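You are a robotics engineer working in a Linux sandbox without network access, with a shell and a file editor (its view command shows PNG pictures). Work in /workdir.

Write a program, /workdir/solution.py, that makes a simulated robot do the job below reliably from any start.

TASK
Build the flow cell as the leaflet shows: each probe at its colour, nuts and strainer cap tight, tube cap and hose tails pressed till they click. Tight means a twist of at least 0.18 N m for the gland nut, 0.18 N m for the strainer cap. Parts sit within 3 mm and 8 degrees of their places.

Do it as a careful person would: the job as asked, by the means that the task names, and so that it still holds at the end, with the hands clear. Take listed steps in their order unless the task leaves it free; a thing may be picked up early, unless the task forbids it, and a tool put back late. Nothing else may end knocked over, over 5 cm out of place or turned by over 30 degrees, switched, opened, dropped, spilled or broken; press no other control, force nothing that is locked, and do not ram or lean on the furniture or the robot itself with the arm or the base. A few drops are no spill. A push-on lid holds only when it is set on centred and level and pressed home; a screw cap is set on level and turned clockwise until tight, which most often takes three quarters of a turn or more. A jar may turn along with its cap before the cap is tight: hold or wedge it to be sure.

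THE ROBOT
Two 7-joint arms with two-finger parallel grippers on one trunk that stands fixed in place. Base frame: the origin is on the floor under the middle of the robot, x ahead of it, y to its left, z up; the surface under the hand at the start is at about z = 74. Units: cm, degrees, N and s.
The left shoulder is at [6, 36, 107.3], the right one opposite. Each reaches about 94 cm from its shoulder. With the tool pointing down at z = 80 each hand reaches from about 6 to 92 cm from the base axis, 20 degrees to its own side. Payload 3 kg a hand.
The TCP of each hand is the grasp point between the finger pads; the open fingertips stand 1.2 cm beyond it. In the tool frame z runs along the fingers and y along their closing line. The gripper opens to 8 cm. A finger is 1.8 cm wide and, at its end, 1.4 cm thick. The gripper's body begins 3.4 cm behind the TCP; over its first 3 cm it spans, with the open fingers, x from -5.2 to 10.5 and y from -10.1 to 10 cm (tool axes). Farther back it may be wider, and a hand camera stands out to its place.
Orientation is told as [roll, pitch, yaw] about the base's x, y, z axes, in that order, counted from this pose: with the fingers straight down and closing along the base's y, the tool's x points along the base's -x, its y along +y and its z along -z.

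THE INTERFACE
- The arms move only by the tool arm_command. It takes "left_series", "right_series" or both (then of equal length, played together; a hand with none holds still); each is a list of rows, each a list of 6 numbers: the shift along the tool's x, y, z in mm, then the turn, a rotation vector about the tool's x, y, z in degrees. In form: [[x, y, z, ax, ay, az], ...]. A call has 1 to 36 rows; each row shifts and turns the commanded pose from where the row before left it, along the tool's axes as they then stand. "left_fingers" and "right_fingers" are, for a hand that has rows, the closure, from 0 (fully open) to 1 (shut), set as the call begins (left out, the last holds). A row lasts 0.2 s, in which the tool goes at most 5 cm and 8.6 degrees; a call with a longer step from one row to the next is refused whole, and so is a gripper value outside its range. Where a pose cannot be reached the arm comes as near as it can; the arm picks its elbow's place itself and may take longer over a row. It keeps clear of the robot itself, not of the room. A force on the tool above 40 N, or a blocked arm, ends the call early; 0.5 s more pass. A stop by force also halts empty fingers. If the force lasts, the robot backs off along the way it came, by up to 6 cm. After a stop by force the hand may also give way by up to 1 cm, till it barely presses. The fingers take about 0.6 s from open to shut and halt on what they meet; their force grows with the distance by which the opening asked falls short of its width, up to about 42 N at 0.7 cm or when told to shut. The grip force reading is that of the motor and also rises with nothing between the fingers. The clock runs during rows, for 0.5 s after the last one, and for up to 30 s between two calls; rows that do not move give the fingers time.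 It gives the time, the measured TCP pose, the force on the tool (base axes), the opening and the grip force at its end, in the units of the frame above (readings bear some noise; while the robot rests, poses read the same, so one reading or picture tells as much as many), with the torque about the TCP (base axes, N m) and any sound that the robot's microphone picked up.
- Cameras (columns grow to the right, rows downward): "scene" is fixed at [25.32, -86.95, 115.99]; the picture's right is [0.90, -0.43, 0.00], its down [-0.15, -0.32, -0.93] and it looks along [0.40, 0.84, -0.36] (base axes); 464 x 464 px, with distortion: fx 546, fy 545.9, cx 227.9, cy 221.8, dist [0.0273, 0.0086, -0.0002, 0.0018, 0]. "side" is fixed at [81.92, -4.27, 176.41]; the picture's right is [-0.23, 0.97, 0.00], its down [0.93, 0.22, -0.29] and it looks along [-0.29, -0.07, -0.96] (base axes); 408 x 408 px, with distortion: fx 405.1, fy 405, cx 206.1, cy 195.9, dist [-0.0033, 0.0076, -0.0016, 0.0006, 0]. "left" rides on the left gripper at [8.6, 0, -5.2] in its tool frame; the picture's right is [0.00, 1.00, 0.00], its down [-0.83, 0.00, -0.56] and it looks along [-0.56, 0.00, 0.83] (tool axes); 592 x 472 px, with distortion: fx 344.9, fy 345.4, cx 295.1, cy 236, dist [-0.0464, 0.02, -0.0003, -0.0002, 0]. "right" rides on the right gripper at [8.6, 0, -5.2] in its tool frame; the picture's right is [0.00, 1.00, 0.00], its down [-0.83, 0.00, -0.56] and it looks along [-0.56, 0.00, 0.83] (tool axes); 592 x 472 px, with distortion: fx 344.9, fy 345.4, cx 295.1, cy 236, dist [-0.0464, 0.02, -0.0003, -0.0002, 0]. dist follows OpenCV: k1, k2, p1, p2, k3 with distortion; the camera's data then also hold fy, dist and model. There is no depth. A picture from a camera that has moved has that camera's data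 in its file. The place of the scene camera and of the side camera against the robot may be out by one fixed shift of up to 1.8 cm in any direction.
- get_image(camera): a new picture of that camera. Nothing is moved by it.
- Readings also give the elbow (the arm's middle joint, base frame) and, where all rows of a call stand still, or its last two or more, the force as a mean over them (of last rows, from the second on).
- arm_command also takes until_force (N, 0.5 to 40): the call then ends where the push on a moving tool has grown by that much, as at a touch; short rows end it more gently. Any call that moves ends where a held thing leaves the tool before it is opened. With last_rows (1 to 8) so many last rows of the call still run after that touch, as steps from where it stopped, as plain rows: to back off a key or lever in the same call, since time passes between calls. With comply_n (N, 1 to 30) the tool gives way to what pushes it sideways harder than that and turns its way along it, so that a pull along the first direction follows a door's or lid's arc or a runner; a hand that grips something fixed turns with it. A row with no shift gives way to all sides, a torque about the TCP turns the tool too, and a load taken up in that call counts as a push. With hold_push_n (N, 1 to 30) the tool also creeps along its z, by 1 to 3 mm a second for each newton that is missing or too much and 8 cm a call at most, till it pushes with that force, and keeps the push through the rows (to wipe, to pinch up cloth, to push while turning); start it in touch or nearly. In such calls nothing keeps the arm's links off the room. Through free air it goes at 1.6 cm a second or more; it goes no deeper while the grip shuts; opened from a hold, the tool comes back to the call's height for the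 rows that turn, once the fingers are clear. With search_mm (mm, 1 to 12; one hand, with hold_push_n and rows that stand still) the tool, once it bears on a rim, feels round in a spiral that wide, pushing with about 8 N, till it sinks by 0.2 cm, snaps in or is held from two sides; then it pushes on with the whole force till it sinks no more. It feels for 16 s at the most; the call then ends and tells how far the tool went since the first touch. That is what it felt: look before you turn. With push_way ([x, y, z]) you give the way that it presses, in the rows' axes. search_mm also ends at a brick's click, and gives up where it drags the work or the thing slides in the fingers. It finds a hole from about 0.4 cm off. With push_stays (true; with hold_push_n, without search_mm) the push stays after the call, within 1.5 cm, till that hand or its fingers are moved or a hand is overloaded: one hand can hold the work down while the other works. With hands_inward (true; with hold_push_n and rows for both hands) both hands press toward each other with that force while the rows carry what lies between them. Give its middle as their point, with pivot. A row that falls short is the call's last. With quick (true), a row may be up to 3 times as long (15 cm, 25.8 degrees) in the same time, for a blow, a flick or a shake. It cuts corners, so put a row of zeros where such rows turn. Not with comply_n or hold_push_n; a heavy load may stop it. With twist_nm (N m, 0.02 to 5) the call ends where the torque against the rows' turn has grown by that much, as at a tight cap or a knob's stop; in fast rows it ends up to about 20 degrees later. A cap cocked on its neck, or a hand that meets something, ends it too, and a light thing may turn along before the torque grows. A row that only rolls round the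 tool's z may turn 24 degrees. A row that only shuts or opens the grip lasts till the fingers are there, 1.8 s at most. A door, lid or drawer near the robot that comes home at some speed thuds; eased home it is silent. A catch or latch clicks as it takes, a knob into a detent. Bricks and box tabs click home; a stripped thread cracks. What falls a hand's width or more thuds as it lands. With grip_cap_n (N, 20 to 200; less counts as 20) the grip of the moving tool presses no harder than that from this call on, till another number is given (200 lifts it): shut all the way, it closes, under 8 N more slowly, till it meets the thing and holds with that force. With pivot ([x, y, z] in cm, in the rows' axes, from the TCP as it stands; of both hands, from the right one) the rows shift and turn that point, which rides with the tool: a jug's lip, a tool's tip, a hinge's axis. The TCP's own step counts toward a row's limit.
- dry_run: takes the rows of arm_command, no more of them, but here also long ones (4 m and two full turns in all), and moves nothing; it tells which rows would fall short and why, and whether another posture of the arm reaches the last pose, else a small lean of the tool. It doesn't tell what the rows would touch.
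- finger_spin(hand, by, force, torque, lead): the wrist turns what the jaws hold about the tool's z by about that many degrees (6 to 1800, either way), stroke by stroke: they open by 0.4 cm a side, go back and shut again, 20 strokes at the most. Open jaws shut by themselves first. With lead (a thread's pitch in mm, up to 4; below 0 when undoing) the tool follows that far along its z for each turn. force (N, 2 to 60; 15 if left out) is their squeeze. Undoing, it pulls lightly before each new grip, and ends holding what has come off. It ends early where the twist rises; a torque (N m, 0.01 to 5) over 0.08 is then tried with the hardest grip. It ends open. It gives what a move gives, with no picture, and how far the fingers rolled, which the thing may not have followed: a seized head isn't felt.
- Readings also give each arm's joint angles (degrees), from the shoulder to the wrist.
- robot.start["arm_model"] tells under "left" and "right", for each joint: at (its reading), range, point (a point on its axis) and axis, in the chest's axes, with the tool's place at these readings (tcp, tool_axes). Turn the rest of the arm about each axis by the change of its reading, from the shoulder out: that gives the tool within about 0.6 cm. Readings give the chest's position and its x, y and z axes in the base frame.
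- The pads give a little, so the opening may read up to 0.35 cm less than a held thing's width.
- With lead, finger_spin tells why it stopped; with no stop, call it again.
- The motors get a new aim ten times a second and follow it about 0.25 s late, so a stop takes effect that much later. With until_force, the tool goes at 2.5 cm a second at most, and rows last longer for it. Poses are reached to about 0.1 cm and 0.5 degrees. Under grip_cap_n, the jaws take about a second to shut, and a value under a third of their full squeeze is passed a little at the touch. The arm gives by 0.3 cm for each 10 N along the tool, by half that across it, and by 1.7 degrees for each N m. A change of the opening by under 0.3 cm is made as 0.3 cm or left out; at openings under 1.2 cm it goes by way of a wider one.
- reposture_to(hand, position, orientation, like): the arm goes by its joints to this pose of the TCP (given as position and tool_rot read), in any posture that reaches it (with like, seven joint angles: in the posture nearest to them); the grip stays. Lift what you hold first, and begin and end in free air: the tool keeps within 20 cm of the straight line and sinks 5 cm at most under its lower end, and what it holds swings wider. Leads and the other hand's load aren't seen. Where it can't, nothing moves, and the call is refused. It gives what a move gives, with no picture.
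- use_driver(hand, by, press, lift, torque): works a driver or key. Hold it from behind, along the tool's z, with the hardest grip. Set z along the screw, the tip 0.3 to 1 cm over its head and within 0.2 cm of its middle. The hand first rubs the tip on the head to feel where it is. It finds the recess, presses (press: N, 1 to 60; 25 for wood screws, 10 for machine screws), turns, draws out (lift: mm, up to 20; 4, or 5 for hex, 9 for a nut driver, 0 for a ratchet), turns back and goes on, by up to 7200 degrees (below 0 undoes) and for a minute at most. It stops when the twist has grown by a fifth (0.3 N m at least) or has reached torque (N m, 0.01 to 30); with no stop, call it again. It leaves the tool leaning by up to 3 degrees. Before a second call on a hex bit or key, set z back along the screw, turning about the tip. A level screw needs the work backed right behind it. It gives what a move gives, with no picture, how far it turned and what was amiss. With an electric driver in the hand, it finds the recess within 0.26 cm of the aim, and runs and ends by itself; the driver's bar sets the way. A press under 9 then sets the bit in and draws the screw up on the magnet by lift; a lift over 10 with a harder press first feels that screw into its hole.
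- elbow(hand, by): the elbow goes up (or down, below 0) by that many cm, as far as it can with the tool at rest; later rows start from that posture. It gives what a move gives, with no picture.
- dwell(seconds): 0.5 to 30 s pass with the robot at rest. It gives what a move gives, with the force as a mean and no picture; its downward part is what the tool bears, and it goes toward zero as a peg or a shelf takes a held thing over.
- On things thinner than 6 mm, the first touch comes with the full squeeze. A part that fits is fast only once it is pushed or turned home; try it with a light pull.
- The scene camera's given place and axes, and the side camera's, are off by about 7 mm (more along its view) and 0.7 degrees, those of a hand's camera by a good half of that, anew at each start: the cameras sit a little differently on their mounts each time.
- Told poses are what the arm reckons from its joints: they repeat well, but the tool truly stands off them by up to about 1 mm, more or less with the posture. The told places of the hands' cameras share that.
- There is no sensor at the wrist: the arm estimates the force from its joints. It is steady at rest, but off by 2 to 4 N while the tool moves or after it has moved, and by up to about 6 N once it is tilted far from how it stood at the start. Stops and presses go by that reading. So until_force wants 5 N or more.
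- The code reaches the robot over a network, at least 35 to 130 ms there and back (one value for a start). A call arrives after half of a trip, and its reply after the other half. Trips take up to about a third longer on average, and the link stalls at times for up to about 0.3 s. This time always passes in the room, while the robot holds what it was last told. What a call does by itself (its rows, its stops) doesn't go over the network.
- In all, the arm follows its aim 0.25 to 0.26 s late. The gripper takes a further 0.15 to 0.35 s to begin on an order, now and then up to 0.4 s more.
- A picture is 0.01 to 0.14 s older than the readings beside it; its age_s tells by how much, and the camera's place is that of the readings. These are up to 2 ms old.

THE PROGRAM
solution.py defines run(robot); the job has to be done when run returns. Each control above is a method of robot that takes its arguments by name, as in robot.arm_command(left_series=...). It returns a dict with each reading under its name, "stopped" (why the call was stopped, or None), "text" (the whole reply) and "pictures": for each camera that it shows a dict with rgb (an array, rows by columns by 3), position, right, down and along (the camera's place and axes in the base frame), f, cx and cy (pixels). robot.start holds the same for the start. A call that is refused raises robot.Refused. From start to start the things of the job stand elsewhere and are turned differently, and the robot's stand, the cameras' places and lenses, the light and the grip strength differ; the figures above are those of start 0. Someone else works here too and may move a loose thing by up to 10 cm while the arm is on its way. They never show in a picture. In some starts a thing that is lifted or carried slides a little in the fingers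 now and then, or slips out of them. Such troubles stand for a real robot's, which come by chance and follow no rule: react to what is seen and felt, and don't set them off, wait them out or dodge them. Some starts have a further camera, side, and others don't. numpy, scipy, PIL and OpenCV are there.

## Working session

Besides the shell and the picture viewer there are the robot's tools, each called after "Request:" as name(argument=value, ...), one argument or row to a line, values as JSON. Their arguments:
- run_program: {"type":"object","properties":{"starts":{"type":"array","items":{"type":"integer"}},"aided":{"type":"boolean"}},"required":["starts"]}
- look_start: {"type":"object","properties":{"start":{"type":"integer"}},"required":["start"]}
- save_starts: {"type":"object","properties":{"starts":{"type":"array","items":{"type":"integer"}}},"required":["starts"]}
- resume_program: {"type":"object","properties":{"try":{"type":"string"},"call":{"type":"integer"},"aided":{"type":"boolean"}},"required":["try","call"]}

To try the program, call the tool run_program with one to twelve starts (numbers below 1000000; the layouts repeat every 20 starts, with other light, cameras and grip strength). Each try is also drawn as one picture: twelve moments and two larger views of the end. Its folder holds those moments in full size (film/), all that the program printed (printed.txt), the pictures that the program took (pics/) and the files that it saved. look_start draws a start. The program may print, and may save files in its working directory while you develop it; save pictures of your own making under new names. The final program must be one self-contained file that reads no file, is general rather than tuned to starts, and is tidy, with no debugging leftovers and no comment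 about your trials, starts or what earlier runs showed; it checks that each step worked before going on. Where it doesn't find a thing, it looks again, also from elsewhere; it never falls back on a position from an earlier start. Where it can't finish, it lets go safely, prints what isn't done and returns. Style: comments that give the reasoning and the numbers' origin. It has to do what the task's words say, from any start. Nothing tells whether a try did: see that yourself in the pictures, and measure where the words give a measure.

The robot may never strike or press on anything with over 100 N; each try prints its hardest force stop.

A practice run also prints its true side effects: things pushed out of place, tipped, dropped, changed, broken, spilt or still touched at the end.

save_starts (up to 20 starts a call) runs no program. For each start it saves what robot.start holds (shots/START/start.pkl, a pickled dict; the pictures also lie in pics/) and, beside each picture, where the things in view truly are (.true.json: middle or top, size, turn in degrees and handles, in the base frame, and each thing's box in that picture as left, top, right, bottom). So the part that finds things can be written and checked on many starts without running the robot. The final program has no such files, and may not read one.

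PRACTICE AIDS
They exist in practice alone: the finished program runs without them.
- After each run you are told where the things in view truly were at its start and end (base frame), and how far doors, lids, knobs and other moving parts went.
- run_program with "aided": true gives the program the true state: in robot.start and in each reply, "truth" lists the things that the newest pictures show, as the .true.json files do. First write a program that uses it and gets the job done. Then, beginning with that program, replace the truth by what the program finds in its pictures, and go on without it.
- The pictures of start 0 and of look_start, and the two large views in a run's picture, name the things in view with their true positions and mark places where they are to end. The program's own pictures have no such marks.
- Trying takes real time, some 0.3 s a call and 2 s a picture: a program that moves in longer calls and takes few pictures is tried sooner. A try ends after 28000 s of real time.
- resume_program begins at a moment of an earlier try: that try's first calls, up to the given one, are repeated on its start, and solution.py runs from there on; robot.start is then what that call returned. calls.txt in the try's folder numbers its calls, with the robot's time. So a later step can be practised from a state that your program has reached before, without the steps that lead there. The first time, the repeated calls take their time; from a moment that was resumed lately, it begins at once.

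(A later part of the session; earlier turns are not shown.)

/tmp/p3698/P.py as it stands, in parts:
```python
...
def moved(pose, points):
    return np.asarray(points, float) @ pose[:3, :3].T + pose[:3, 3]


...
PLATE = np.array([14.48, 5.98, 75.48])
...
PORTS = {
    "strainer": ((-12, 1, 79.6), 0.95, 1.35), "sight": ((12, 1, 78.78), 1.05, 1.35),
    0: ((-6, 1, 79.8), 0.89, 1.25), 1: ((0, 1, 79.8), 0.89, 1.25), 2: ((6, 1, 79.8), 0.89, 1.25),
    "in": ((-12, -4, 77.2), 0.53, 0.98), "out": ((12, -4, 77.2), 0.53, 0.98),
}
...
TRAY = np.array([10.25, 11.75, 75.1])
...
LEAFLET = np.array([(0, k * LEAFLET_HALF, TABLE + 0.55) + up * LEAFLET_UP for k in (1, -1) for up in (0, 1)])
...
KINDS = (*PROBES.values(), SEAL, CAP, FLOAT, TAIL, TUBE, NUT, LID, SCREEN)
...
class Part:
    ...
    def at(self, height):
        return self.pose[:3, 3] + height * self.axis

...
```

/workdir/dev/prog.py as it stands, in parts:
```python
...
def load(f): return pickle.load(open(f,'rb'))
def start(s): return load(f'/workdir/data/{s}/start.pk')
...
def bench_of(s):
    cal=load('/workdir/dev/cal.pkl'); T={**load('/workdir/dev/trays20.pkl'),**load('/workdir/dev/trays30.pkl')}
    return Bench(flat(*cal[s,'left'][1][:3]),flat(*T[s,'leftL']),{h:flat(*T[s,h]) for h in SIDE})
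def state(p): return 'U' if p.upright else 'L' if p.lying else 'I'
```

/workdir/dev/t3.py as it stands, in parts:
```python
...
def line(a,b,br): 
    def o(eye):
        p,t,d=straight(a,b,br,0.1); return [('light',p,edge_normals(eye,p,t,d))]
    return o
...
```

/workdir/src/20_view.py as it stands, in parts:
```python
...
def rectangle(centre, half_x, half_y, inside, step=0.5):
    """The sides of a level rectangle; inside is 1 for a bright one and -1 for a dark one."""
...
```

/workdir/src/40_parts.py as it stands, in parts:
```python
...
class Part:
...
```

```bash
cd /workdir && cat src/40_parts.py
```

```text
# ------------------------------------------------------------------- parts

@dataclass(frozen=True)
class Kind:
    """A round part. Heights count from its foot, which is the end that goes in first."""
    name: str
    mark: str
    drums: tuple          # (from, to, radius, mark) of each cylinder that it is made of
    bores: tuple          # radii of the openings in its foot and its top
    width: float          # where the fingers hold it
    grip: float           # height of the TCP on it, taken from above
    alike: bool = False   # whether its ends are alike

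    @property
    def length(self):
        return max(drum[1] for drum in self.drums)

    @property
    def radius(self):
        return max(drum[2] for drum in self.drums)

    @property
    def stubby(self):
        """Stubby parts stand safely on either end."""
        return self.length < 3.5 * self.radius

    def outline(self, eye):
        """Its silhouette, and the opening that faces the eye."""
        groups = {}
        for low, high, radius, mark in self.drums:
            pieces = [ring(height * Z, radius, 1, 0.2) for height in (low, high)]
            bearing = np.degrees(np.arctan2(eye[1], eye[0]))
            aside = np.degrees(np.arccos(min(1, radius / max(norm(eye[:2]), 1e-6))))
            for out in (turn(Z, bearing + aside)[:, 0], turn(Z, bearing - aside)[:, 0]):
                pieces.append(straight(radius * out + low * Z, radius * out + high * Z, -out, 0.2))
            groups.setdefault(mark, []).extend(pieces)
        outline = []
        for mark, pieces in groups.items():
            points, tangents, inward = joined(pieces)
            normals = edge_normals(eye, points, tangents, inward)
            # On the silhouette, the mark is seen just to one side of the point and not to the other.
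            own = np.array([drum[3] == mark for drum in self.drums] + [False])
            sides = [own[self.first_drum(eye, points + k * 0.03 * normals)] for k in (1, -1)]
            keep = sides[0] != sides[1]
            if mark:
                outline.append((mark, points[keep], (normals * np.where(sides[0], 1, -1)[:, None])[keep]))
        for height, bore, out in zip((0, self.length), self.bores, (-Z, Z)):
            if bore and angle_between(eye - height * Z, out) < 72:
                points, tangents, brighter = ring(height * Z, bore, -1, 0.2)
                outline.append(("light", points, edge_normals(eye, points, tangents, brighter)))
        return outline

    def first_drum(self, eye, points):
        """Which drum the sight line through each point meets first; -1 for none."""
        entries = np.array([drum_entry(eye, points, *drum[:3]) for drum in self.drums])
        return np.where(np.isfinite(entries.min(0)), entries.argmin(0), -1)

    def skin(self, mark=None, swell=0.0, step=0.3):
        """Points all over it, or over the drums with this mark."""
        return np.vstack([ring(height * Z, radius + swell, 1, step)[0]
                          for low, high, radius, drum_mark in self.drums if mark in (None, drum_mark)
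                          for height in spaced(low - swell, high + swell, step)])


def probe(colour):
    drums = (0, 4.3, 0.6, "dark"), (4.3, 4.55, 1.0, colour), (4.55, 8.2, 0.75, colour), (8.2, 8.9, 0.5, "")
    return Kind(colour + " probe", colour, drums, (0, 0), 1.5, 7.0)


SEAL = Kind("seal", "orange", ((0, 1.6, 0.85, "orange"),), (0.66, 0.66), 1.7, 1.95, True)
PROBES = {colour: probe(colour) for colour in ("blue", "yellow", "red")}
NUT = Kind("nut", "dark", ((0, 2.6, 1.6, "dark"),), (1.3, 0.82), 3.2, 3.0)
SCREEN = Kind("screen", "either", ((0, 5.4, 0.9, "either"),), (0.73, 0.73), 1.8, 5.4, True)
CAP = Kind("strainer cap", "green", ((0, 3.07, 1.7, "green"), (3.07, 3.2, 1.57, "green")), (1.42, 0), 3.4, 3.3)
TUBE = Kind("sight tube", "cyan", ((0, 2.45, 1.0, "either"), (2.45, 9.6, 1.0, "cyan")), (0, 0), 2.0, 8.5)
FLOAT = Kind("float", "purple", ((0, 1.8, 0.45, "purple"), (0.12, 1.68, 0.55, "purple")), (0, 0), 1.1, 2.1, True)
LID = Kind("tube cap", "light", ((0, 1.38, 1.35, "light"), (1.38, 1.5, 1.23, "light")), (1.03, 0), 2.7, 1.55)
TAIL = Kind("hose tail", "brass",
            ((0, 1.15, 0.5, "brass"), (1.15, 2.3, 0.9, "brass"), (2.3, 4.4, 0.45, "brass")), (0, 0), 0.9, 4.0)
KINDS = (*PROBES.values(), SEAL, CAP, FLOAT, TAIL, TUBE, NUT, LID, SCREEN)


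@dataclass(eq=False)
class Part:
    kind: Kind
    pose: np.ndarray
    fit: Fit = None

    @property
    def axis(self):
        return self.pose[:3, 2]

    def at(self, height):
        return self.pose[:3, 3] + height * self.axis

    @property
    def middle(self):
        return self.at(self.kind.length / 2)

    @property
    def upright(self):
        return self.axis[2] > 0.9

    @property
    def lying(self):
        return abs(self.axis[2]) < 0.9

    def skin(self, *args):
        return moved(self.pose, self.kind.skin(*args))


def refit(views, part, leeway, spans, pivot=None):
    """The part fitted anew; leeway is for shifts (base axes) and tilts about a height on it."""
    pivot = part.kind.length / 2 if pivot is None else pivot
    level = along(part.at(pivot), part.axis)

    def pose_of(v):
        return shifted(level, v[:3]) @ frame(axes=turn((v[3], v[4], 0))) @ frame(-pivot * Z)

    fit = fit_pose(views, part.kind.outline, pose_of, np.zeros(5), leeway, spans)
    return Part(part.kind, pose_of(fit.values), fit)


def looks_right(view, part):
    """Whether the part's own colour shows where it should; None if that is out of view."""
    kind = part.kind
    own, around = part.skin(kind.mark, -0.2), [ring(part.middle, kind.radius + 1.5, 1)[0]]
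    low, high = (0, 0.75) if kind is NUT else (1.05, 9)
    # The screen is as grey as the bench: upright it shows a black bore, lying a bright ridge.
    if kind is SCREEN and part.lying:
        own = np.array([part.at(height) for height in spaced(0.8, 4.6, 0.2)])
        aside = 0.85 * unit(np.cross(part.axis, part.middle - view.eye))
        around, low = [own + aside, own - aside], 1.12
    elif kind is SCREEN:
        own, low, high = ring(part.middle + kind.length / 2 * Z, 0.35, 1)[0], 0, 0.55
    own, *around = (view.colour(points) for points in (own, *around))
    if own is None or any(colour is None for colour in around):
        return None
    tint = own / (own.mean() + 3) - own.mean() / (own.mean() + 3)
    if kind.mark in SATURATION:
        nearest = max(SATURATION, key=lambda mark: MARKS[mark] @ tint)
        return nearest == kind.mark and 0.5 < norm(tint) / SATURATION[kind.mark] < 2
    return (norm(tint) < (0.09 if low else 0.25)
            and all(low < own.mean() / colour.mean() < high for colour in around))


def plausible(views, part):
    votes = [vote for vote in (looks_right(view, part) for view in views) if vote is not None]
    return part.fit.share > 0.42 and sum(votes) >= max(1, len(votes) / 2)


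def rest_axes(kind):
    """The ways in which a part can rest: upright, upside down, or lying in any direction."""
    headings = np.arange(0, 180 if kind.alike and kind.stubby else 360, 20 if kind.stubby else 10)
    return [Z, *[-Z] * (kind.stubby and not kind.alike), *(turn(Z, h)[:, 0] for h in headings)]


def best_rest(views, kind, floor_at, middle_for, reach, axes):
    """The resting pose that best explains the pictures; middle_for(axis) says where to try."""
    shifts = grid(spaced(-reach, reach, 0.15), spaced(-reach, reach, 0.15), [0])
    tried = []
    for axis in axes:
        pose = along(middle_for(axis) - kind.length / 2 * axis, axis)
        scores = sweep(views, kind.outline, pose, shifts, 0.11)
        tried.append((scores.max(), Part(kind, shifted(pose, shifts[scores.argmax()]))))
    tried.sort(key=lambda pair: -pair[0])
    lying = [part for _, part in tried if part.lying]
    # The best lying pose is also tried end for end: the two differ only in small features.
    reverse = [part for part in lying if part.axis @ lying[0].axis < -0.7]
    fitted = []
    for part in [part for _, part in tried if not part.lying] + lying[:2] + reverse[:1]:
        for _ in range(2):
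            lowest = part.middle[2] - (kind.radius if part.lying else kind.length / 2)
            part = Part(kind, raised(part.pose, floor_at(part.middle) - lowest))
            part = refit(views, part, (0.3, 0.3, 0.25, 9, 9) if part.lying else (0.3, 0.3, 0.1, 1, 1), (5, 3, 2))
        fitted.append(part)
    return max((part for part in fitted if plausible(views, part)),
               key=lambda part: part.fit.evidence, default=None)


def telltales(view, kind):
    """Masks of what could belong to such a part, each with the height on it of the patch's middle."""
    scale = view.scale
    smooth = cv2.GaussianBlur(view.rgb, (0, 0), 2.2 if kind is TUBE else 1.1)
    light = smooth.mean(2)

    def opened(image, width):
        disc = cv2.getStructuringElement(cv2.MORPH_ELLIPSE, (max(2, int(width * scale)),) * 2)
        return cv2.morphologyEx(np.float32(image), cv2.MORPH_OPEN, disc)

    if kind.mark in SATURATION:
        amount = smooth @ MARKS[kind.mark]
        mask = ((amount > 0.5 * SATURATION[kind.mark] * (light + 6))
                & (amount > 0.96 * np.linalg.norm(smooth - light[..., None], axis=2)))
        heights = [height for drum in kind.drums if drum[3] == kind.mark for height in drum[:2]]
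        return [(opened(mask, 0.6 if kind is TUBE else 0.2), (min(heights) + max(heights)) / 2)]
    # Grey parts are told by their contrast to the median over some 10 cm round them.
    small = np.clip(cv2.resize(light, None, fx=0.25, fy=0.25), 0, 255).astype(np.uint8)
    ground = cv2.resize(cv2.medianBlur(small, int(scale * 1.3) * 2 + 1), view.size)
    if kind is SCREEN:
        return [(opened(light < 0.5 * ground, 0.5), kind.length),
                (opened(light > 1.2 * opened(light, 1.8), 0.5), kind.length / 2)]
    mask = opened(light < 0.7 * ground, 1.5) if kind is NUT else opened(light > 1.1 * ground, 1.0)
    return [(mask, kind.length / 2)]


def patch_middles(view, mask):
    _, _, stats, middles = cv2.connectedComponentsWithStats(np.uint8(mask))
    areas = stats[1:, cv2.CC_STAT_AREA] / view.scale ** 2
    return [middles[1 + k] for k in np.argsort(-areas) if 0.25 < areas[k] < 60]


def find_parts(views, wanted, bench, known=(), on_block=False):
    """Loose parts other than the known ones; wanted tells how many of each kind there can be."""
    areas = {view: bench.open_area(view, on_block) for view in views}
    found = []

    def explain(part):
        for view, area in areas.items():
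            view.paint(area, part.skin(None, 0.15), 0)

    def rest_under(view, pixel, kind, height):
        def middle_for(axis):
            above = {1: height, -1: kind.length - height}.get(round(axis[2]), kind.radius)
            floor = bench.floor_at(view.at_height(pixel, TABLE + 0.3 + above))
            return view.at_height(pixel, floor + above) + (kind.length / 2 - height) * axis

        return best_rest(views, kind, bench.floor_at, middle_for, 1.5, rest_axes(kind))

    for part in known:
        explain(part)
    for kind in (kind for kind in KINDS if wanted.get(kind)):
        candidates = []
        masks = [(view, *telltale) for view in views for telltale in telltales(view, kind)]
        for view, mask, height in sorted(masks, key=lambda entry: -entry[2]):
            if sum(part.fit.share > 0.6 and part.upright for part in candidates) >= wanted[kind]:
                break
            tried = []
            # Patches are taken anew after each find, so that touching parts come apart.
            while fresh := [pixel for pixel in patch_middles(view, mask * areas[view])
                            if all(norm(pixel - old) > 6 for old in tried)
                            and bench.covers(view.at_height(pixel, TABLE + 1))]:
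                tried.append(fresh[0])
                if part := rest_under(view, fresh[0], kind, height):
                    candidates.append(part)
                    explain(part)
        kept = []
        for part in sorted(candidates, key=lambda part: -part.fit.evidence):
            if all(norm(part.middle - other.middle) > 0.7 * (kind.radius + other.kind.radius)
                   for other in (*known, *found, *kept)):
                kept.append(part)
        found += kept[:wanted[kind]]
    return found
```

```bash
cd /workdir && cat dev/prog.py dev/lib0.py dev/lib1.py dev/e6.py dev/two.sh dev/t9.py dev/t5.py
```

```text
"""loads src/*.py into one module P"""
import glob,types,sys,pickle,time,numpy as np,cv2
sys.path.insert(0,'/workdir/dev')
from mont import mont
src=''.join(open(f).read() for f in sorted(glob.glob('/workdir/src/*.py')))
import os; os.makedirs(f'/tmp/p{os.getpid()}',exist_ok=True); open(f'/tmp/p{os.getpid()}/P.py','w').write(src); sys.path.insert(0,f'/tmp/p{os.getpid()}'); sys.dont_write_bytecode=True
import P
from P import *
np.set_printoptions(precision=2,suppress=True,linewidth=190)
def load(f): return pickle.load(open(f,'rb'))
def start(s): return load(f'/workdir/data/{s}/start.pk')
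def view(f,mount=TOLD_MOUNT):
    d=load(f); h='left' if 'left' in f.split('/')[-1] else 'right' if 'right' in f.split('/')[-1] else None
    if h is None: h=min(('left','right'),key=lambda h:norm(np.array(d['last'][h+'_position'])-d['pic']['position']))
    v=View(d['pic'],mount,d['last'][h+'_finger_gap']); v.truth=d.get('truth'); v.hand=h; return v
def draw(v,items,scale=1.5,gain=1.2,mask=True):
    im=np.clip(v.rgb[:,:,::-1]*gain,0,255).astype(np.uint8)
    if mask: im[v.free==0]=im[v.free==0]//2+np.uint8([40,0,0])
    im=cv2.resize(im,None,fx=scale,fy=scale,interpolation=cv2.INTER_CUBIC)
    for outline,pose,*c in items:
        ic=v.to_camera@pose
        for mark,pts,n in traced(outline,ic):
            for p in v.lens(moved(ic,pts)):
                if abs(p).max()<5000: cv2.circle(im,tuple((((p+.5)*scale-.5)*16).astype(int)),14,c[0] if c else (0,255,0),-1,cv2.LINE_AA,4)
    return im
NAMES={'probe seal':SEAL,'acidity probe':PROBES['blue'],'oxygen probe':PROBES['yellow'],'conductivity probe':PROBES['red'],'gland nut':NUT,'strainer screen':SCREEN,'strainer cap':CAP,'sight tube':TUBE,'meter float':FLOAT,'tube cap':LID,'hose tail':TAIL}
WANT={'left':{SEAL:3,NUT:3,**{k:1 for k in PROBES.values()}},'right':{SCREEN:1,CAP:1,TUBE:1,FLOAT:1,LID:1,TAIL:2}}
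def bench_of(s):
    cal=load('/workdir/dev/cal.pkl'); T={**load('/workdir/dev/trays20.pkl'),**load('/workdir/dev/trays30.pkl')}
    return Bench(flat(*cal[s,'left'][1][:3]),flat(*T[s,'leftL']),{h:flat(*T[s,h]) for h in SIDE})
def state(p): return 'U' if p.upright else 'L' if p.lying else 'I'
import numpy as np, cv2, pickle, time, os
from scipy.spatial.transform import Rotation as Rot
R0=np.diag([-1.,1.,-1.])
def rot_of(rpy): return Rot.from_euler('xyz',rpy,degrees=True).as_matrix()@R0
def rpy_of(R): return Rot.from_matrix(R@R0).as_euler('xyz',degrees=True)
class Bot:
    def __init__(s,robot):
        s.r=robot; s.last=robot.start; s.n=0
    def pose(s,h): return np.array(s.last[h+'_position'],float),rot_of(s.last[h+'_tool_rot'])
    def rows(s,h,p,R,step=3.,turn=8.):
        p0,Ra=s.pose(h); rv=Rot.from_matrix(Ra.T@R).as_rotvec(degrees=True); d=np.array(p)-p0
        n=int(max(1,np.ceil(np.linalg.norm(d)/step),np.ceil(np.linalg.norm(rv)/turn)))
        rows=[];Rk=Ra
        for k in range(n):
            rows.append(list(map(float,np.r_[Rk.T@d*10/n,rv/n]))); Rk=Rk@Rot.from_rotvec(rv/n,degrees=True).as_matrix()
        return rows
    def go(s,h,p,R,step=3.,turn=8.,**kw):
        rows=s.rows(h,p,R,step,turn)
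        while rows:
            s.last=s.r.arm_command(**{h+'_series':rows[:36]},**kw); rows=rows[36:]
            if s.last['stopped']: print('STOP',s.last['stopped']); break
        return s.last
    def pic(s,c,name=None):
        o=s.r.get_image(camera=c); s.n+=1
        p=o['pictures'][c]
        if name: pickle.dump(dict(pic=p,last={k:v for k,v in s.last.items() if k!='pictures'},truth=o.get('truth')),open(name+'.pkl','wb'))
        return p
def look_pose(cam,along_pitch,yaw=0):
    R=rot_of([0,along_pitch,yaw]); return np.array(cam)-R@np.array([8.6,0,-5.2]),R
CAM=np.array([8.6,0,-5.2]); ALONG=np.array([-0.5613,0,0.8276]); DOWN=np.array([-0.8276,0,-0.5613])
def aim(target,dist,pitch,yaw,up=0.1):
    R=rot_of([0,pitch,yaw]); d=ALONG-up*DOWN; d/=np.linalg.norm(d)
    return np.array(target)-R@d*dist-R@CAM,R
import sys; sys.path.insert(0,'/workdir/dev')
import fitblock as FB
D=dict(L=14.1,w=2.4,y0=1.0,zt=78.5,la=-1.3,lb=-0.41,lw=1.795,r0=0.95,z0=79.6,r1=0.89,z1=79.8,r4=1.05,z4=78.78,sy=-4.0,zs=77.2,rs=0.53,ro=0.98,zp=75.48,ix=8.8,iy=-4.0,iw=1.205,ih=0.555,px=14.48,py=5.98,pitch=6.0,ex=12.0,sx=12.0)
np.set_printoptions(precision=2,suppress=True,linewidth=170)
class Arm:
    def __init__(s,b,h): s.b=b; s.h=h; s.sync()
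    def sync(s): s.p,s.R=s.b.pose(s.h)
    @property
    def at(s): return s.b.pose(s.h)[0]
    def call(s,rows,gap=None,**kw):
        if gap is not None: kw[s.h+'_fingers']=float(np.clip(1-gap/8,0,1))
        s.b.last=o=s.b.r.arm_command(**{s.h+'_series':rows},**kw); return o
    def go(s,p,R=None,step=4.5,still=0,**kw):
        R=s.R if R is None else R; p=np.array(p,float)
        rv=Rot.from_matrix(s.R.T@R).as_rotvec(degrees=True); d=p-s.p
        n=int(max(1,np.ceil(np.linalg.norm(d)/step),np.ceil(np.linalg.norm(rv)/8.4))); rows=[];Rk=s.R
        for k in range(n):
            rows.append(list(map(float,np.r_[Rk.T@d*10/n,rv/n]))); Rk=Rk@Rot.from_rotvec(rv/n,degrees=True).as_matrix()
        o=s.call(rows+[[0]*6]*still,**kw); s.p,s.R=p,R
        if o['stopped'] or 'out of reach' in o['text']: s.sync()
        return o
    def up(s,d,**kw): return s.go(s.p+[0,0,d],**kw)
    def resync(s):
        e=s.at-s.p
        if np.linalg.norm(e)>0.12: print('   resync',e); s.sync()
    def rep(s,tag,ref=0):
        o=s.b.last;h=s.h
        extra={k:v for k,v in o.items() if not k.startswith(('left','right','chest')) and k not in('text','time_s','pictures','truth','stopped')}
        print(f'{tag:14s} t{o["time_s"]:.0f}',s.at-ref,o[h+'_tool_rot'],'F',o[h+'_ft_force'],'T',o[h+'_ft_torque'],'gap',o[h+'_finger_gap'],o[h+'_finger_force'],(o['stopped'] or '')[:70],o.get('heard') or '')
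def calibrate(b,a,blk):
    s=1 if a.h=='left' else -1; c=blk['centre']; pics=[]
    for k,(pi,ya,d) in enumerate([(10,0,26),(-5,-s*45,26),(10,-s*100,24),(5,s*30,24)]):
        a.go(*aim([c[0],c[1],78],d,pi,ya),still=1); pics.append(b.pic(a.h,f'{a.h}_c{k}'))
    x,_,_,_=FB.solve(pics,[c[0],c[1],np.radians(blk['yaw'])],[],D); a.x=x; print('calib',a.h,x[:9]); pickle.dump(x,open(a.h+'_cal.pk','wb'))
    a.port=lambda u,v,z:FB.place(np.array([u,v,z],float),x)
def survey(b,A,T,blk,close=True):
    L,R=A['left'],A['right']; V=rot_of([0,0,0]); park={'left':[52,50,100],'right':[52,-50,100]}
    for h,s in(('left',1),('right',-1)):
        a=A[h]
        if h=='left': R.go(park['right'],V)
        for k,(t,d,pi,ya) in enumerate([([64,s*40,75],36,12,0),([66,s*30,75],32,15,-s*75),([64,s*20,75],36,12,0),([70,s*2,75],38,0,-s*15)]):
            a.go(*aim(t,d,pi,ya),still=1); b.pic(h,f'{h}_s{k}')
        c=blk['centre']
        for k,(pi,ya,d) in enumerate([(10,0,26),(10,-s*90,24),(5,-s*45,20),(10,s*35,22)]):
            a.go(*aim([c[0],c[1],78],d,pi,ya),still=1,gap=[8,4,2,0.][k]); b.pic(h,f'{h}_c{k}')
        if close:
          for i,t in enumerate(T):
            c=t['centre']
            if t is blk or (t['name'] in('probe seal','gland nut') or 'probe' in t['name'])!=(h=='left'): continue
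            top=c[2]+t['size'][2]/2
            ya=[0,-s*40,s*30,-s*80][i%4]
            a.go([a.p[0],a.p[1],max(a.p[2],89)]) if a.p[2]<88 else None
            a.go([c[0],c[1],max(top+5,87.5)],rot_of([0,0,ya]),still=1,gap=8); b.pic(h,f'{h}_p{i}')
        a.go([a.p[0],a.p[1],98],V); a.go(park[h],V)
def spin(b,a,p,name,strip):
    s=1 if a.h=='left' else -1; h=a.h
    def turn(deg,step=24,**kw):
        n=int(np.ceil(abs(deg)/step)); o=a.call([[0,0,kw.get('lead',0)*deg/360/n,0,0,deg/n]]*n+[[0]*6]*kw.get('still',0),**{k:v for k,v in kw.items() if k not in('lead','still')}); return o
    key=f"{h} joints allow a turn about the tool's z of"
    tot=0; z=p[2]
    for k in range(8):
        a.call([[0]*6],gap=4.3); a.sync(); back=b.last[key][1]+25 if key in b.last else -60
        Rn=a.R; yaw=rpy_of(Rn)[2]; a.go([p[0],p[1],z],rot_of([0,0,yaw]))
        turn(back); a.call([[0]*6],gap=0,grip_cap_n=200); a.rep(' grip',p); j0=b.last[h+'_joint angles'][6]
        o=turn(270,24,twist_nm=0.5,lead=1.5); j1=b.last[h+'_joint angles'][6]; tot+=abs(j1-j0); a.rep(f' turn {tot:.0f}',p); z=max(82.15,z-.11)
        if o['stopped']: break
    a.call([[0]*6]*5); a.rep(' held',p); a.call([[0]*6]*5,gap=4.3); a.rep(' freed',p); turn(-150); a.call([[0]*6],gap=0); a.rep(' regrip',p)
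    for k in range(30 if strip else 12):
        o=turn(5,5,still=3); print(b.last[h+'_ft_torque'][2],b.last.get('heard') or '',o['stopped'] or '',end=' ')
        if not strip and abs(b.last[h+'_ft_torque'][2])>0.6: break
    a.call([[0]*6],gap=4.3); a.rep(' open',p); a.sync()
def run(robot):
    start=int(os.getcwd().split('start')[-1])
    b=Bot(robot); T=robot.start['truth']; blk=[t for t in T if t['name']=='flow cell block'][0]
    L,R=Arm(b,'left'),Arm(b,'right'); A=dict(left=L,right=R); V=rot_of([0,0,0]); park={'left':[52,50,100],'right':[52,-50,100]}
    pickle.dump({k:v for k,v in robot.start.items()},open('start.pk','wb'))
    if start<40: return survey(b,A,T,blk)
    def things(n): return [t for t in T if t['name']==n and t['tilt']<5]
    def best_yaw(t):
        c=np.array(t['centre'][:2]); best=None
        for y in range(-80,81,20):
            e=np.array([-np.sin(np.radians(y)),np.cos(np.radians(y))]); f=np.array([e[1],-e[0]])
            cl=min(min(np.linalg.norm(c+k*e*(t['size'][0]/2+1.3)-np.array(o['centre'][:2])) for k in(-1,1))-o['size'][0]/2 for o in T if o is not t and o is not blk)
            for o in T:
                if o is not t and o['size'][2]>8:
                    d=np.array(o['centre'][:2])-c
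                    if abs(d@e)<11.5: cl=min(cl,abs(d@f)-2.5)
                    if abs(d@e)<3 and abs(d@f)<12: cl=min(cl,0)
            sc=min(cl,2.2)-abs(y)/300
            if best is None or sc>best[0]: best=(sc,y)
        return best[1]
    def pick(a,t,s,w,name,cap=200):
        c=t['centre']; p=np.array([c[0],c[1],t['foot_top_z'][0]+s]); Rr=rot_of([0,0,best_yaw(t)])
        a.go([p[0],p[1],92],Rr,gap=w+1.4); a.resync(); a.go(p+[0,0,3]); a.go(p,step=1.5,still=1)
        a.go(p,gap=0,grip_cap_n=cap); a.rep('grip '+name,p); a.go([p[0],p[1],92],step=2.5); T.remove(t)
    def insert(a,q,s,name,deep,Rr=V,force=8):
        p=q+[0,0,s]; a.go([p[0],p[1],max(92,p[2]+2)],Rr); a.go(p+[0,0,1.5],step=3,still=1); b.pic(a.h,name+'_hover')
        a.go(p+[0,0,0.3],step=.6); a.go(p-[0,0,deep],step=max(.15,(deep+.3)/35),until_force=force); a.rep('  down',p)
        if a.at[2]>p[2]-min(deep-.1,0.3):
            b.pic(a.h,name+'_touch'); a.call([[0]*6]*3,hold_push_n=10,search_mm=3); a.sync(); a.rep('  search',p)
        return p
    def release(a,w,name):
        a.go(a.p,gap=w+1.0); a.go([a.p[0],a.p[1],max(a.p[2]+5,88)],step=2.5); a.resync(); b.pic(a.h,name+'_done')
        print('  truth',[(t['name'],t['centre'],t['tilt']) for t in b.last.get('truth',[]) if np.linalg.norm(np.array(t['centre'][:2])-a.p[:2])<2.5 and t['name']!='flow cell block'])
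    if start in(41,43):
        R.go(park['right'],V); calibrate(b,L,blk); q=L.port(6,1,79.8) if start==41 else L.port(-6,1,79.8)
        pick(L,things('probe seal')[0],1.9,1.7,'seal',20); insert(L,q,1.9,'seal',0.6); release(L,1.7,'seal')
        pick(L,things('conductivity probe')[0],7.0,1.5,'probe'); insert(L,q+[0,0,.9],7,'probe',4.6); release(L,1.5,'probe')
        pick(L,things('gland nut')[0],3.0,3.2,'nut'); p=insert(L,q+[0,0,5.3],3.0,'nut',6.2)
        spin(b,L,np.r_[p[:2],82.4],'nut',start==41); L.go(L.p+[0,0,6]); b.pic('left','nut_done')
    if start in(42,44):
        L.go(park['left'],V); calibrate(b,R,blk)
        pick(R,things('strainer screen')[0],5.4,1.8,'screen',20); insert(R,R.port(-12,1,79.6),5.4,'screen',4.2); release(R,1.8,'screen')
        pick(R,things('strainer cap')[0],3.3,3.4,'cap'); p=insert(R,R.port(-12,1,81.2),3.3,'cap',2.8)
        spin(b,R,np.r_[p[:2],82.25],'cap',start==42); R.go(R.p+[0,0,6]); b.pic('right','cap_done')
    if start in(46,55):
        L.go(park['left'],V); calibrate(b,R,blk)
        pick(R,things('hose tail')[0],4.0,1.0,'tail'); p=insert(R,R.port(12 if start==46 else -12,-4,77.2),4.0,'tail',1.3)
        for k in range(14):
            o=R.go(R.p-[0,0,.12],still=1); R.rep('  push',p)
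            if o['stopped'] or o.get('heard'): break
        R.go(R.p+[0,0,.3],still=1); R.rep('  back',p);R.go(R.p+[0,0,.3],still=1); R.rep('  back',p); release(R,1,'tail'); R.go([R.p[0],R.p[1],98],V); R.go(park['right'],V)
        # handover clearance
        c=np.array([52,0,98.]); u=np.array([0,1,1])/2**.5
        Rr=rot_of([0,0,90]); Rr=Rot.from_euler('x',45,degrees=True).as_matrix()@Rr
        Rl=Rot.from_euler('x',-45,degrees=True).as_matrix()@rot_of([0,0,-90])
        print('axes',Rr.T,Rl.T)
        R.go(c+[0,-12,0],Rr,gap=1.8); R.go(c,still=1); R.rep('ho right',c); print(b.last['right_joint angles'])
        L.go(c+u*14,Rl,gap=3,still=1)
        for d in(14,8,5,3.5,2.8,2.2):
            L.go(c+u*d,step=1,still=1); L.rep(f'ho left {d}',c+u*d); print(R.at-c,b.last['right_ft_force'],b.last['left_joint angles']); b.pic('left',f'ho{d}'); 
        b.pic('right','ho_r'); b.pic('scene','ho_s'); L.go(c+u*14)
        Rr=Rot.from_euler('x',90,degrees=True).as_matrix()@rot_of([0,0,90]); Rl=Rot.from_euler('x',-90,degrees=True).as_matrix()@rot_of([0,0,-90])
        L.go(c+[0,14,0],Rl); R.go(c,Rr,still=1); R.rep('ff right',c); print(b.last['right_joint angles'])
        for d in(8,5,3):
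            L.go(c+[0,d,0],step=1,still=1); L.rep(f'ff left {d}',c+[0,d,0]); print(R.at-c,b.last['left_joint angles'])
        b.pic('scene','ff_s')
    if start in(47,48,49,50):
        rng=np.random.default_rng(start)
        for a,s,names in((L,1,[('acidity probe',7,1.5),('gland nut',2.3,3.2),('oxygen probe',7,1.5),('gland nut',2.3,3.2),('probe seal',1.9,1.7)]),(R,-1,[('sight tube',8,2),('strainer screen',4.8,1.8),('strainer cap',2.6,3.4),('tube cap',1.55,2.7),('meter float',2,1.1)])):
            if s==1: R.go(park['right'],V)
            spots=[]
            for i,(n,sz,w) in enumerate(names):
                if not things(n): continue
                pick(a,things(n)[0],sz,w,n,20); 
                q=np.array([rng.uniform(52,66),s*(rng.uniform(30,50) if start<49 else rng.uniform(18,36)),84+sz*.6])
                a.go([q[0],q[1],92],V); a.go(q,rot_of([0,rng.choice([-25,-60,-45]),0])); a.go(q,gap=8,still=3); print('   drop',n,b.last.get('heard')); a.go([q[0],q[1],92],V)
            for k,(t,d,pi,ya) in enumerate([([60,s*45,75],36,12,0),([62,s*33,75],32,15,-s*75),([60,s*22,75],36,12,0)]):
                a.go(*aim(t,d,pi,ya),still=1); b.pic(a.h,f'{a.h}_s{k}')
                if k==1: seen=b.r.get_image(camera='scene').get('truth',[])+pickle.load(open(f'{a.h}_s{k}.pkl','rb'))['truth']
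            done=[]
            for i,t in enumerate(seen):
                c=t['centre']
                if t['tilt']>5 and c[1]*s>0 and c[2]>70 and c not in done and t['name']!='hose tail':
                    done.append(c); a.go([c[0],c[1],88],rot_of([0,0,rng.uniform(-50,50)]),still=1); b.pic(a.h,f'{a.h}_p{i}')
            a.go([a.p[0],a.p[1],98],V); a.go(park[a.h],V)
#!/bin/bash
export OMP_NUM_THREADS=1 OPENBLAS_NUM_THREADS=1
python3 $1 20 30 "${@:2}" > /tmp/a.txt 2>&1 & python3 $1 30 40 "${@:2}" > /tmp/b.txt 2>&1; wait; cat /tmp/a.txt /tmp/b.txt
from prog import *
cal=load('dev/cal.pkl'); out={}
for s in range(int(sys.argv[1]),int(sys.argv[2])):
  B=bench_of(s); T=[t for t in start(s)['truth'] if t['name'] in NAMES]; line=f'{s}'; F=[]
  for h in SIDE:
    vs=[view(f'data/{s}/{h}_s{i}.pkl',cal[s,h][0]) for i in range(3)]; t0=time.time()
    F+=find_parts(vs,WANT[h],B); line+=f' {time.time()-t0:.0f}s'
  used=set(); worst=0
  for t in T:
    c=[p for p in F if p.kind is NAMES[t['name']] and norm(p.middle-t['centre'])<1]
    if not c: line+=f' MISS {t["name"]} {t["centre"]}'; continue
    p=c[0]; used.add(p); worst=max(worst,norm(p.middle-t['centre'])); tilt=angle_between(p.axis,Z)
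    if abs(tilt-t['tilt'])>8 or norm(p.middle-t['centre'])>.35: line+=f' OFF {t["name"]} {tilt:.0f}/{t["tilt"]} {p.middle-t["centre"]}'
  for p in F:
    if p not in used: line+=f' +{p.kind.name} {state(p)} {p.middle.round(1)} {p.fit.share:.2f}'
  print(line,f'worst {worst:.2f} n={len(F)} minshare {min((round(p.fit.share,2),p.kind.name) for p in F)}',flush=True); out[s]=[(p.kind.name,p.pose) for p in F]
pickle.dump(out,open(f'dev/parts{sys.argv[1]}.pkl','wb'))
from prog import *
cal=load('dev/cal.pkl'); T={}
for s in range(int(sys.argv[1]),int(sys.argv[2])):
  line=f'{s}'; b=start(s)['truth'][0]
  for h,k in SIDE.items():
    vs=[view(f'data/{s}/{h}_s{i}.pkl') for i in range(4)]; t=time.time()
    B=find_block(vs[3:]); 
    for v in vs: v.set_mount(cal[s,h][0])
    f=find_tray(vs[:3],h); T[s,h]=f.values; I=inverse(flat(*f.values))
    g=find_leaflet(vs[2:]); T[s,h+'L']=g.values
    line+=f' | {time.time()-t:.0f}s B {norm(B.values[:2]-b["centre"][:2]):.1f} {wrapped(B.values[2]-b["yaw"]):.0f} {B.share:.2f} T {f.share:.2f} '+str([moved(I,t['centre'])[:2].round(1).tolist() for t in start(s)['truth'] if t['name'] in (('acidity probe',) if k>0 else ('sight tube',))])
    line+=f' L {g.values.round(1)} {g.share:.2f}'
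  print(line)
pickle.dump(T,open(f'dev/trays{sys.argv[1]}.pkl','wb'))
```

```bash
cd /workdir && ls runs | tail -50; ls runs/007_start46 | head -50; ls start0 start0/pics; python3 - <<'E'
import pickle
d=pickle.load(open('data/20/start.pk','rb'))
print(d.keys())
for k,v in d.items():
    if k not in('pictures','text','truth'): print(k,v)
print(d['text'])
E
```

```text
002_start0
003_start2
004_start1
004_start3
004_start5
004_start7
005_start4
006_start11
006_start17
006_start2
007_start41
007_start42
007_start43
007_start44
007_start46
007_start47
007_start48
007_start49
007_start50
007_start55
008_start20
008_start21
008_start22
008_start23
008_start24
008_start25
008_start26
008_start27
008_start28
008_start29
008_start41
008_start44
009_start30
009_start31
009_start32
009_start33
009_start34
009_start35
009_start36
009_start37
009_start38
009_start39
calls.txt
ff_s.pkl
film
film.png
ho14.pkl
ho2.2.pkl
ho2.8.pkl
ho3.5.pkl
ho5.pkl
ho8.pkl
ho_r.pkl
ho_s.pkl
pics
printed.txt
right_c0.pkl
right_c1.pkl
right_c2.pkl
right_c3.pkl
right_cal.pk
solution.py
start.pk
tail_done.pkl
tail_hover.pkl
tail_touch.pkl
start0:
pics

start0/pics:
000_left.json
000_left.png
000_right.json
000_right.png
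000_scene.json
000_scene.png
000_side.json
000_side.png
dict_keys(['stopped', 'text', 'time_s', 'left_position', 'left_tool_rot', 'left_ft_force', 'left_ft_torque', 'left_finger_gap', 'left_finger_force', 'left_joint angles', 'left_elbow', 'right_position', 'right_tool_rot', 'right_ft_force', 'right_ft_torque', 'right_finger_gap', 'right_finger_force', 'right_joint angles', 'right_elbow', 'chest position', 'chest axes', 'truth', 'pictures', 'arm_model'])
stopped None
time_s 0.0
left_position [52.02, 20.32, 103.64]
left_tool_rot [0.0, 0.1, 0.1]
left_ft_force [0.0, 0.0, 0.0]
left_ft_torque [0.0, 0.0, 0.0]
left_finger_gap 8.0
left_finger_force 0.1
left_joint angles [13.8, -8.1, 4.9, 133.2, 0.9, 55.0, 18.2]
left_elbow [9.39, 34.39, 139.7]
right_position [60.47, -30.28, 103.92]
right_tool_rot [0.1, 0.0, -0.1]
right_ft_force [0.0, 0.0, 0.0]
right_ft_torque [0.0, 0.0, 0.0]
right_finger_gap 8.0
right_finger_force 0.0
right_joint angles [5.5, 1.8, 0.5, 121.2, 0.0, 57.0, 6.1]
right_elbow [15.2, -34.99, 138.59]
chest position [0.0, -0.0, 107.3]
chest axes [[1.0, 0.0004, 0.0], [-0.0004, 1.0, 0.0], [0.0, 0.0, 1.0]]
arm_model {'left': {'at': [13.83, -8.09, 4.9, 133.23, 0.86, 54.97, 18.22], 'range': [[-164.0, 164.0], [-99.0, 99.0], [-164.0, 164.0], [6.0, 174.0], [-164.0, 164.0], [-33.0, 179.0], [-209.0, 119.0]], 'point': [[6.0, 36.0, 0.0], [6.0, 36.0, 0.0], [1.68, 37.06, 31.29], [9.42, 34.43, 32.44], [43.72, 23.03, 17.07], [43.72, 23.03, 17.07], [52.05, 20.29, 6.35]], 'axis': [[0.0, 0.0, -1.0], [0.239, 0.971, 0.0], [0.1366, -0.0336, -0.9901], [0.3202, 0.9473, 0.012], [-0.7766, 0.2552, 0.576], [0.312, 0.9501, -0.0003], [0.0024, -0.0005, 1.0]], 'slides': [False, False, False, False, False, False, False], 'tcp': [52.03, 20.3, -3.65], 'tool_axes': [[-1.0, -0.0008, 0.0024], [-0.0008, 1.0, 0.0005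], [-0.0024, 0.0005, -1.0]]}, 'right': {'at': [5.49, 1.81, 0.49, 121.2, 0.05, 56.97, 6.07], 'range': [[-164.0, 164.0], [-99.0, 99.0], [-164.0, 164.0], [6.0, 174.0], [-164.0, 164.0], [-33.0, 179.0], [-209.0, 119.0]], 'point': [[6.0, -36.0, 0.0], [6.0, -36.0, 0.0], [6.99, -35.9, 31.58], [15.19, -35.05, 31.32], [51.69, -31.22, 17.32], [51.69, -31.22, 17.32], [60.45, -30.3, 6.63]], 'axis': [[0.0, 0.0, 1.0], [-0.0956, 0.9954, 0.0], [0.0314, 0.003, 0.9995], [-0.1041, 0.9946, 0.0003], [0.834, 0.0874, -0.5447], [-0.1036, 0.9946, 0.001], [0.0003, 0.001, -1.0]], 'slides': [False, False, False, False, False, False, False], 'tcp': [60.45, -30.29, -3.37], 'tool_axes': [[-1.0, 0.0021, -0.0003], [0.0021, 1.0, 0.001], [0.0003, 0.001, -1.0]]}}
time_s: 0.0
left_position: [52.02, 20.32, 103.64]
left_tool_rot: [0.0, 0.1, 0.1]
left_ft_force: [0.0, 0.0, 0.0]
left_ft_torque: [0.0, 0.0, 0.0]
left_finger_gap: 8.0
left_finger_force: 0.1
left_joint angles: [13.8, -8.1, 4.9, 133.2, 0.9, 55.0, 18.2]
left_elbow: [9.39, 34.39, 139.7]
right_position: [60.47, -30.28, 103.92]
right_tool_rot: [0.1, 0.0, -0.1]
right_ft_force: [0.0, 0.0, 0.0]
right_ft_torque: [0.0, 0.0, 0.0]
right_finger_gap: 8.0
right_finger_force: 0.0
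right_joint angles: [5.5, 1.8, 0.5, 121.2, 0.0, 57.0, 6.1]
right_elbow: [15.2, -34.99, 138.59]
chest position: [0.0, -0.0, 107.3]
chest axes: [[1.0, 0.0004, 0.0], [-0.0004, 1.0, 0.0], [0.0, 0.0, 1.0]]
```

View /workdir/start0/pics/000_side.png

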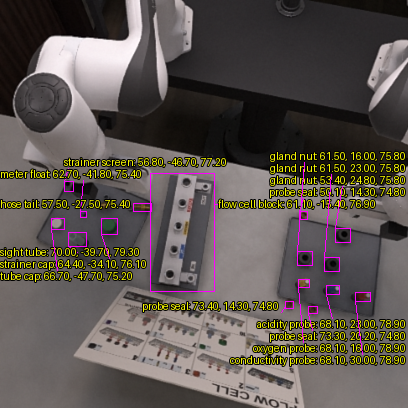

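```bash
cd /workdir && cat > dev/t12.py <<'E'
from prog import *
PP={**load('dev/parts20.pkl'),**load('dev/parts30.pkl')}
K={k.name:k for k in KINDS}
cal=load('dev/cal.pkl')
ims=[]
for s in range(20,40):
    B=bench_of(s); im=np.full((260,560,3),255,np.uint8)
    def px(p): return (int(280-p[1]*4.5),int(250-(p[0]-38)*4.5))
    def poly(T,pts,c): cv2.polylines(im,[np.int32([px(p) for p in moved(T,pts)])],True,c,1,cv2.LINE_AA)
    rect=lambda a,b:np.array([(a,b,0),(a,-b,0),(-a,-b,0),(-a,b,0)],float)
    poly(B.block,rect(*PLATE[:2]),(0,0,0))
    for k,(c,_,r) in PORTS.items(): cv2.circle(im,px(moved(B.block,c)),int(r*4.5),(0,140,0) if k in('strainer',) else (200,100,0) if k=='sight' else (0,0,0),1,cv2.LINE_AA)
    for t in B.trays.values(): poly(t,rect(*TRAY[:2]),(150,150,150))
    poly(B.leaflet,LEAFLET[[0,1,3,2]],(0,0,255))
    col={'orange':(0,128,255),'blue':(255,0,0),'yellow':(0,200,200),'red':(0,0,255),'dark':(0,0,0),'either':(120,120,120),'green':(0,160,0),'cyan':(255,200,0),'purple':(200,0,200),'light':(200,200,200),'brass':(0,120,160)}
    for n,pose in PP[s]:
        p=Part(K[n],pose); cv2.line(im,px(p.at(0)),px(p.at(p.kind.length)),col[p.kind.mark],int(p.kind.radius*9),cv2.LINE_AA)
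    for sg in(1,-1): cv2.circle(im,px((6,36*sg)),int(80*4.5),(255,180,180),1)
    cv2.putText(im,str(s-20),(5,20),0,.7,(0,0,0),2); cv2.rectangle(im,(0,0),(559,259),(0,0,0),1); ims.append(im)
    print(s-20,cal[s,'left'][1][:3].round(0),''.join(n[0]+state(Part(K[n],p))+' ' for n,p in PP[s] if state(Part(K[n],p))!='U'))
cv2.imwrite('/tmp/lay.png',np.vstack([np.hstack(ims[i:i+3]+[ims[0]*0]*(3-len(ims[i:i+3]))) for i in range(0,20,3)]))
E
python3 dev/t12.py; grep -v "^ *$" runs/007_start46/printed.txt | head -70
```

```text
0 [  61.  -15. -176.] hL hL sL 
1 [66.  3. 79.] sL hL hL 
2 [ 58.  -6. 171.] hL hL 
3 [ 70.  -6. -89.] hL hL 
4 [ 66.  -6. -89.] sL hL hL 
5 [57. -5. 32.] hL hL 
6 [ 70.   3. -90.] hL 
7 [ 60.   7. 171.] hL 
8 [  59.   -5. -143.] hL hL 
9 [58.  8. 50.] hL hL 
10 [59.  9. 26.] hL 
11 [  54.   -7. -108.] hL hL 
12 [ 68.  -7. -93.] hL hL 
13 [ 70.  14. -83.] hL hL 
14 [  61.   -6. -133.] hL hL 
15 [ 66.  -1. -24.] hL 
16 [  60.    4. -173.] hL hL 
17 [58. -1.  3.] hL hL 
18 [ 70.  -8. -90.] hL hL 
19 [  65.    3. -105.] sL hL hL 
calib right [70.29  3.17 -1.57  0.52  0.13 -0.32  0.    0.   -0.  ]
   resync [-2.   -6.37  0.  ]
grip tail      t23 [ 0.15 -0.06 -0.02] [2.4, -6.7, -20.1] F [0.4, -2.5, 0.9] T [0.21, 0.12, 0.17] gap 0.84 31.8  
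  down         t31 [ 0.34 -0.05 -0.13] [-0.2, -0.1, -0.1] F [-2.2, -1.6, -2.8] T [0.06, -0.06, 0.14] gap 0.84 31.6 stopped in row 8 (right hand): the force on the tool changed by as much as was asked; the commanded pose now lies on the row's line, as far along as the tool got {'stopped in row 8 (right hand)': "the force on the tool changed by as much as was asked; the commanded pose now lies on the row's line, as far along as the tool got"}
  search       t42 [ 0.54 -0.04 -1.16] [-0.8, -1.2, -1.2] F [0.0, -5.7, 0.0] T [0.53, -0.09, 0.2] gap 0.84 32.3 stopped in row 3 (right hand): it sank and bears again, or is held from two sides; the commanded pose is now the measured one {'the right tool went since the first touch': [0.23, 0.01, -1.04], 'stopped in row 3 (right hand)': 'it sank and bears again, or is held from two sides; the commanded pose is now the measured one'}
  push         t44 [ 0.54 -0.04 -1.16] [-0.7, -1.3, -1.2] F [-0.5, -5.5, 1.7] T [0.51, -0.04, 0.19] gap 0.84 32.3  
  push         t44 [ 0.54 -0.04 -1.17] [-0.7, -1.2, -1.2] F [-2.0, -6.3, 5.3] T [0.5, 0.02, 0.21] gap 0.84 31.7  
  push         t46 [ 0.54 -0.04 -1.19] [-0.8, -1.2, -1.2] F [-2.7, -6.5, 6.7] T [0.48, 0.03, 0.21] gap 0.84 31.8  
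  push         t47 [ 0.54 -0.04 -1.21] [-0.8, -1.1, -1.2] F [-3.6, -6.9, 8.8] T [0.45, 0.09, 0.22] gap 0.84 32.4  
  push         t48 [ 0.56 -0.05 -1.23] [-0.8, -1.1, -1.2] F [-4.3, -7.3, 10.6] T [0.46, 0.09, 0.21] gap 0.84 32.0  
  push         t49 [ 0.57 -0.06 -1.25] [-0.7, -1.0, -1.2] F [-6.6, -6.5, 12.8] T [0.46, 0.16, 0.21] gap 0.84 32.5  
  push         t50 [ 0.57 -0.05 -1.25] [-0.8, -1.1, -1.2] F [-6.5, -7.9, 15.2] T [0.41, 0.16, 0.2] gap 0.84 32.0  
  push         t51 [ 0.57 -0.05 -1.25] [-0.7, -1.1, -1.2] F [-9.0, -7.5, 17.3] T [0.43, 0.15, 0.21] gap 0.84 32.0  
  push         t52 [ 0.57 -0.05 -1.25] [-0.7, -1.1, -1.1] F [-9.9, -7.8, 19.3] T [0.41, 0.18, 0.2] gap 0.84 32.1  
  push         t53 [ 0.58 -0.05 -1.25] [-0.7, -1.1, -1.1] F [-10.9, -8.5, 21.4] T [0.43, 0.15, 0.21] gap 0.84 32.1  
  push         t54 [ 0.58 -0.05 -1.25] [-0.7, -1.2, -1.1] F [-11.9, -8.9, 23.3] T [0.42, 0.15, 0.23] gap 0.84 32.3  
  push         t55 [ 0.58 -0.05 -1.25] [-0.7, -1.2, -1.1] F [-13.8, -9.8, 27.2] T [0.4, 0.18, 0.22] gap 0.84 31.8  
  push         t56 [ 0.58 -0.05 -1.25] [-0.7, -1.2, -1.1] F [-14.7, -10.3, 29.1] T [0.41, 0.18, 0.21] gap 0.84 32.3  
  push         t57 [ 0.58 -0.05 -1.25] [-0.7, -1.3, -1.1] F [-15.6, -10.7, 31.1] T [0.4, 0.18, 0.24] gap 0.84 32.2  
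  back         t58 [ 0.58 -0.05 -1.25] [-0.7, -1.3, -1.1] F [-13.1, -9.4, 25.2] T [0.4, 0.13, 0.23] gap 0.84 32.2  
  back         t59 [ 0.58 -0.05 -1.25] [-0.7, -1.3, -1.1] F [-10.6, -8.4, 19.6] T [0.45, 0.13, 0.23] gap 0.84 32.2  
   resync [ 0.15 -0.05 -0.05]
  truth [('hose tail', [66.4, -9.0, 78.3], 0)]
axes [[-0.   -0.71 -0.71]
 [-1.    0.    0.  ]
 [ 0.    0.71 -0.71]] [[-0.    0.71 -0.71]
 [ 1.    0.   -0.  ]
 [ 0.   -0.71 -0.71]]
ho right       t72 [0.04 0.06 0.1 ] [0.4, -45.0, 89.7] F [-0.9, -2.8, -1.7] T [0.27, -0.04, -0.01] gap 1.75 0.0  
[65.2, 9.6, -34.4, 128.2, 74.6, 44.1, -115.0]
ho left 14     t78 [ 0.02 -0.02 -0.11] [-0.1, -45.0, -90.0] F [-0.5, 0.3, 0.0] T [0.24, 0.07, -0.21] gap 3.04 0.0  
[0.04 0.01 0.09] [-1.1, -3.7, -0.6] [49.4, -9.3, -28.9, 134.0, 52.4, 49.8, -103.5]
ho left 8      t80 [-0.04 -0.02 -0.11] [-0.1, -45.0, -90.0] F [0.3, -0.1, -0.1] T [-0.07, 0.13, -0.13] gap 3.04 0.0  
[ 0.03 -0.02  0.08] [-1.3, -3.6, -0.5] [52.1, -2.1, -26.7, 132.9, 61.4, 45.7, -108.6]
ho left 5      t82 [-0.03  0.04 -0.13] [-0.1, -45.0, -90.0] F [-1.3, 0.1, -0.2] T [-0.08, -0.1, -0.18] gap 3.04 0.1  
[ 0.03 -0.02  0.08] [-1.2, -3.2, -1.0] [52.9, 1.9, -25.3, 131.6, 66.0, 44.3, -111.2]
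ho left 3.5    t83 [ 0.    0.03 -0.09] [-0.1, -45.0, -90.0] F [-1.1, 1.2, -1.2] T [-0.19, 0.02, -0.15] gap 3.04 0.0  
[ 0.03 -0.01  0.08] [-1.3, -3.5, -1.5] [53.3, 4.0, -24.5, 130.7, 68.2, 43.6, -112.3]
ho left 2.8    t84 [ 0.   -0.02 -0.12] [-0.1, -45.0, -90.0] F [-1.0, 0.4, 0.2] T [-0.08, 0.02, -0.15] gap 3.04 0.1  
[ 0.03 -0.01  0.08] [-1.2, -3.5, -1.5] [53.5, 4.9, -24.1, 130.3, 69.4, 43.3, -112.9]
ho left 2.2    t85 [ 0.02  0.02 -0.03] [-0.1, -45.0, -90.0] F [0.6, 1.4, 0.2] T [-0.03, -0.01, -0.27] gap 3.04 0.1  
[ 0.02 -0.02  0.08] [-1.1, -4.0, -1.9] [53.5, 5.7, -23.8, 129.9, 70.1, 43.1, -113.3]
ff right       t92 [0.1  0.05 0.07] [41.6, -89.8, 48.3] F [-3.0, -2.1, -1.5] T [0.07, -0.03, -0.06] gap 1.75 0.0  
[48.7, 20.9, -29.6, 131.5, 112.9, 87.8, -148.2]
ff left 8      t94 [-0.01 -0.01 -0.07] [-78.7, -89.9, -11.2] F [-0.3, -0.3, 0.1] T [0.15, -0.16, -0.23] gap 3.04 0.0  
[0.09 0.05 0.07] [43.5, 19.3, -34.6, 135.5, 104.4, 94.3, -149.9]
ff left 5      t96 [-0.04 -0.06 -0.12] [-73.4, -89.9, -16.6] F [0.3, -0.1, 1.7] T [0.25, -0.17, -0.4] gap 3.04 0.1  
[0.08 0.03 0.07] [45.1, 19.7, -32.2, 134.4, 107.7, 91.7, -149.5]
ff left 3      t97 [-0.03 -0.03 -0.13] [-72.5, -89.9, -17.4] F [0.2, -0.4, -0.2] T [0.05, -0.27, -0.22] gap 3.04 0.0  
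[0.09 0.05 0.07] [46.1, 20.1, -30.6, 133.4, 109.7, 90.1, -149.1]
```

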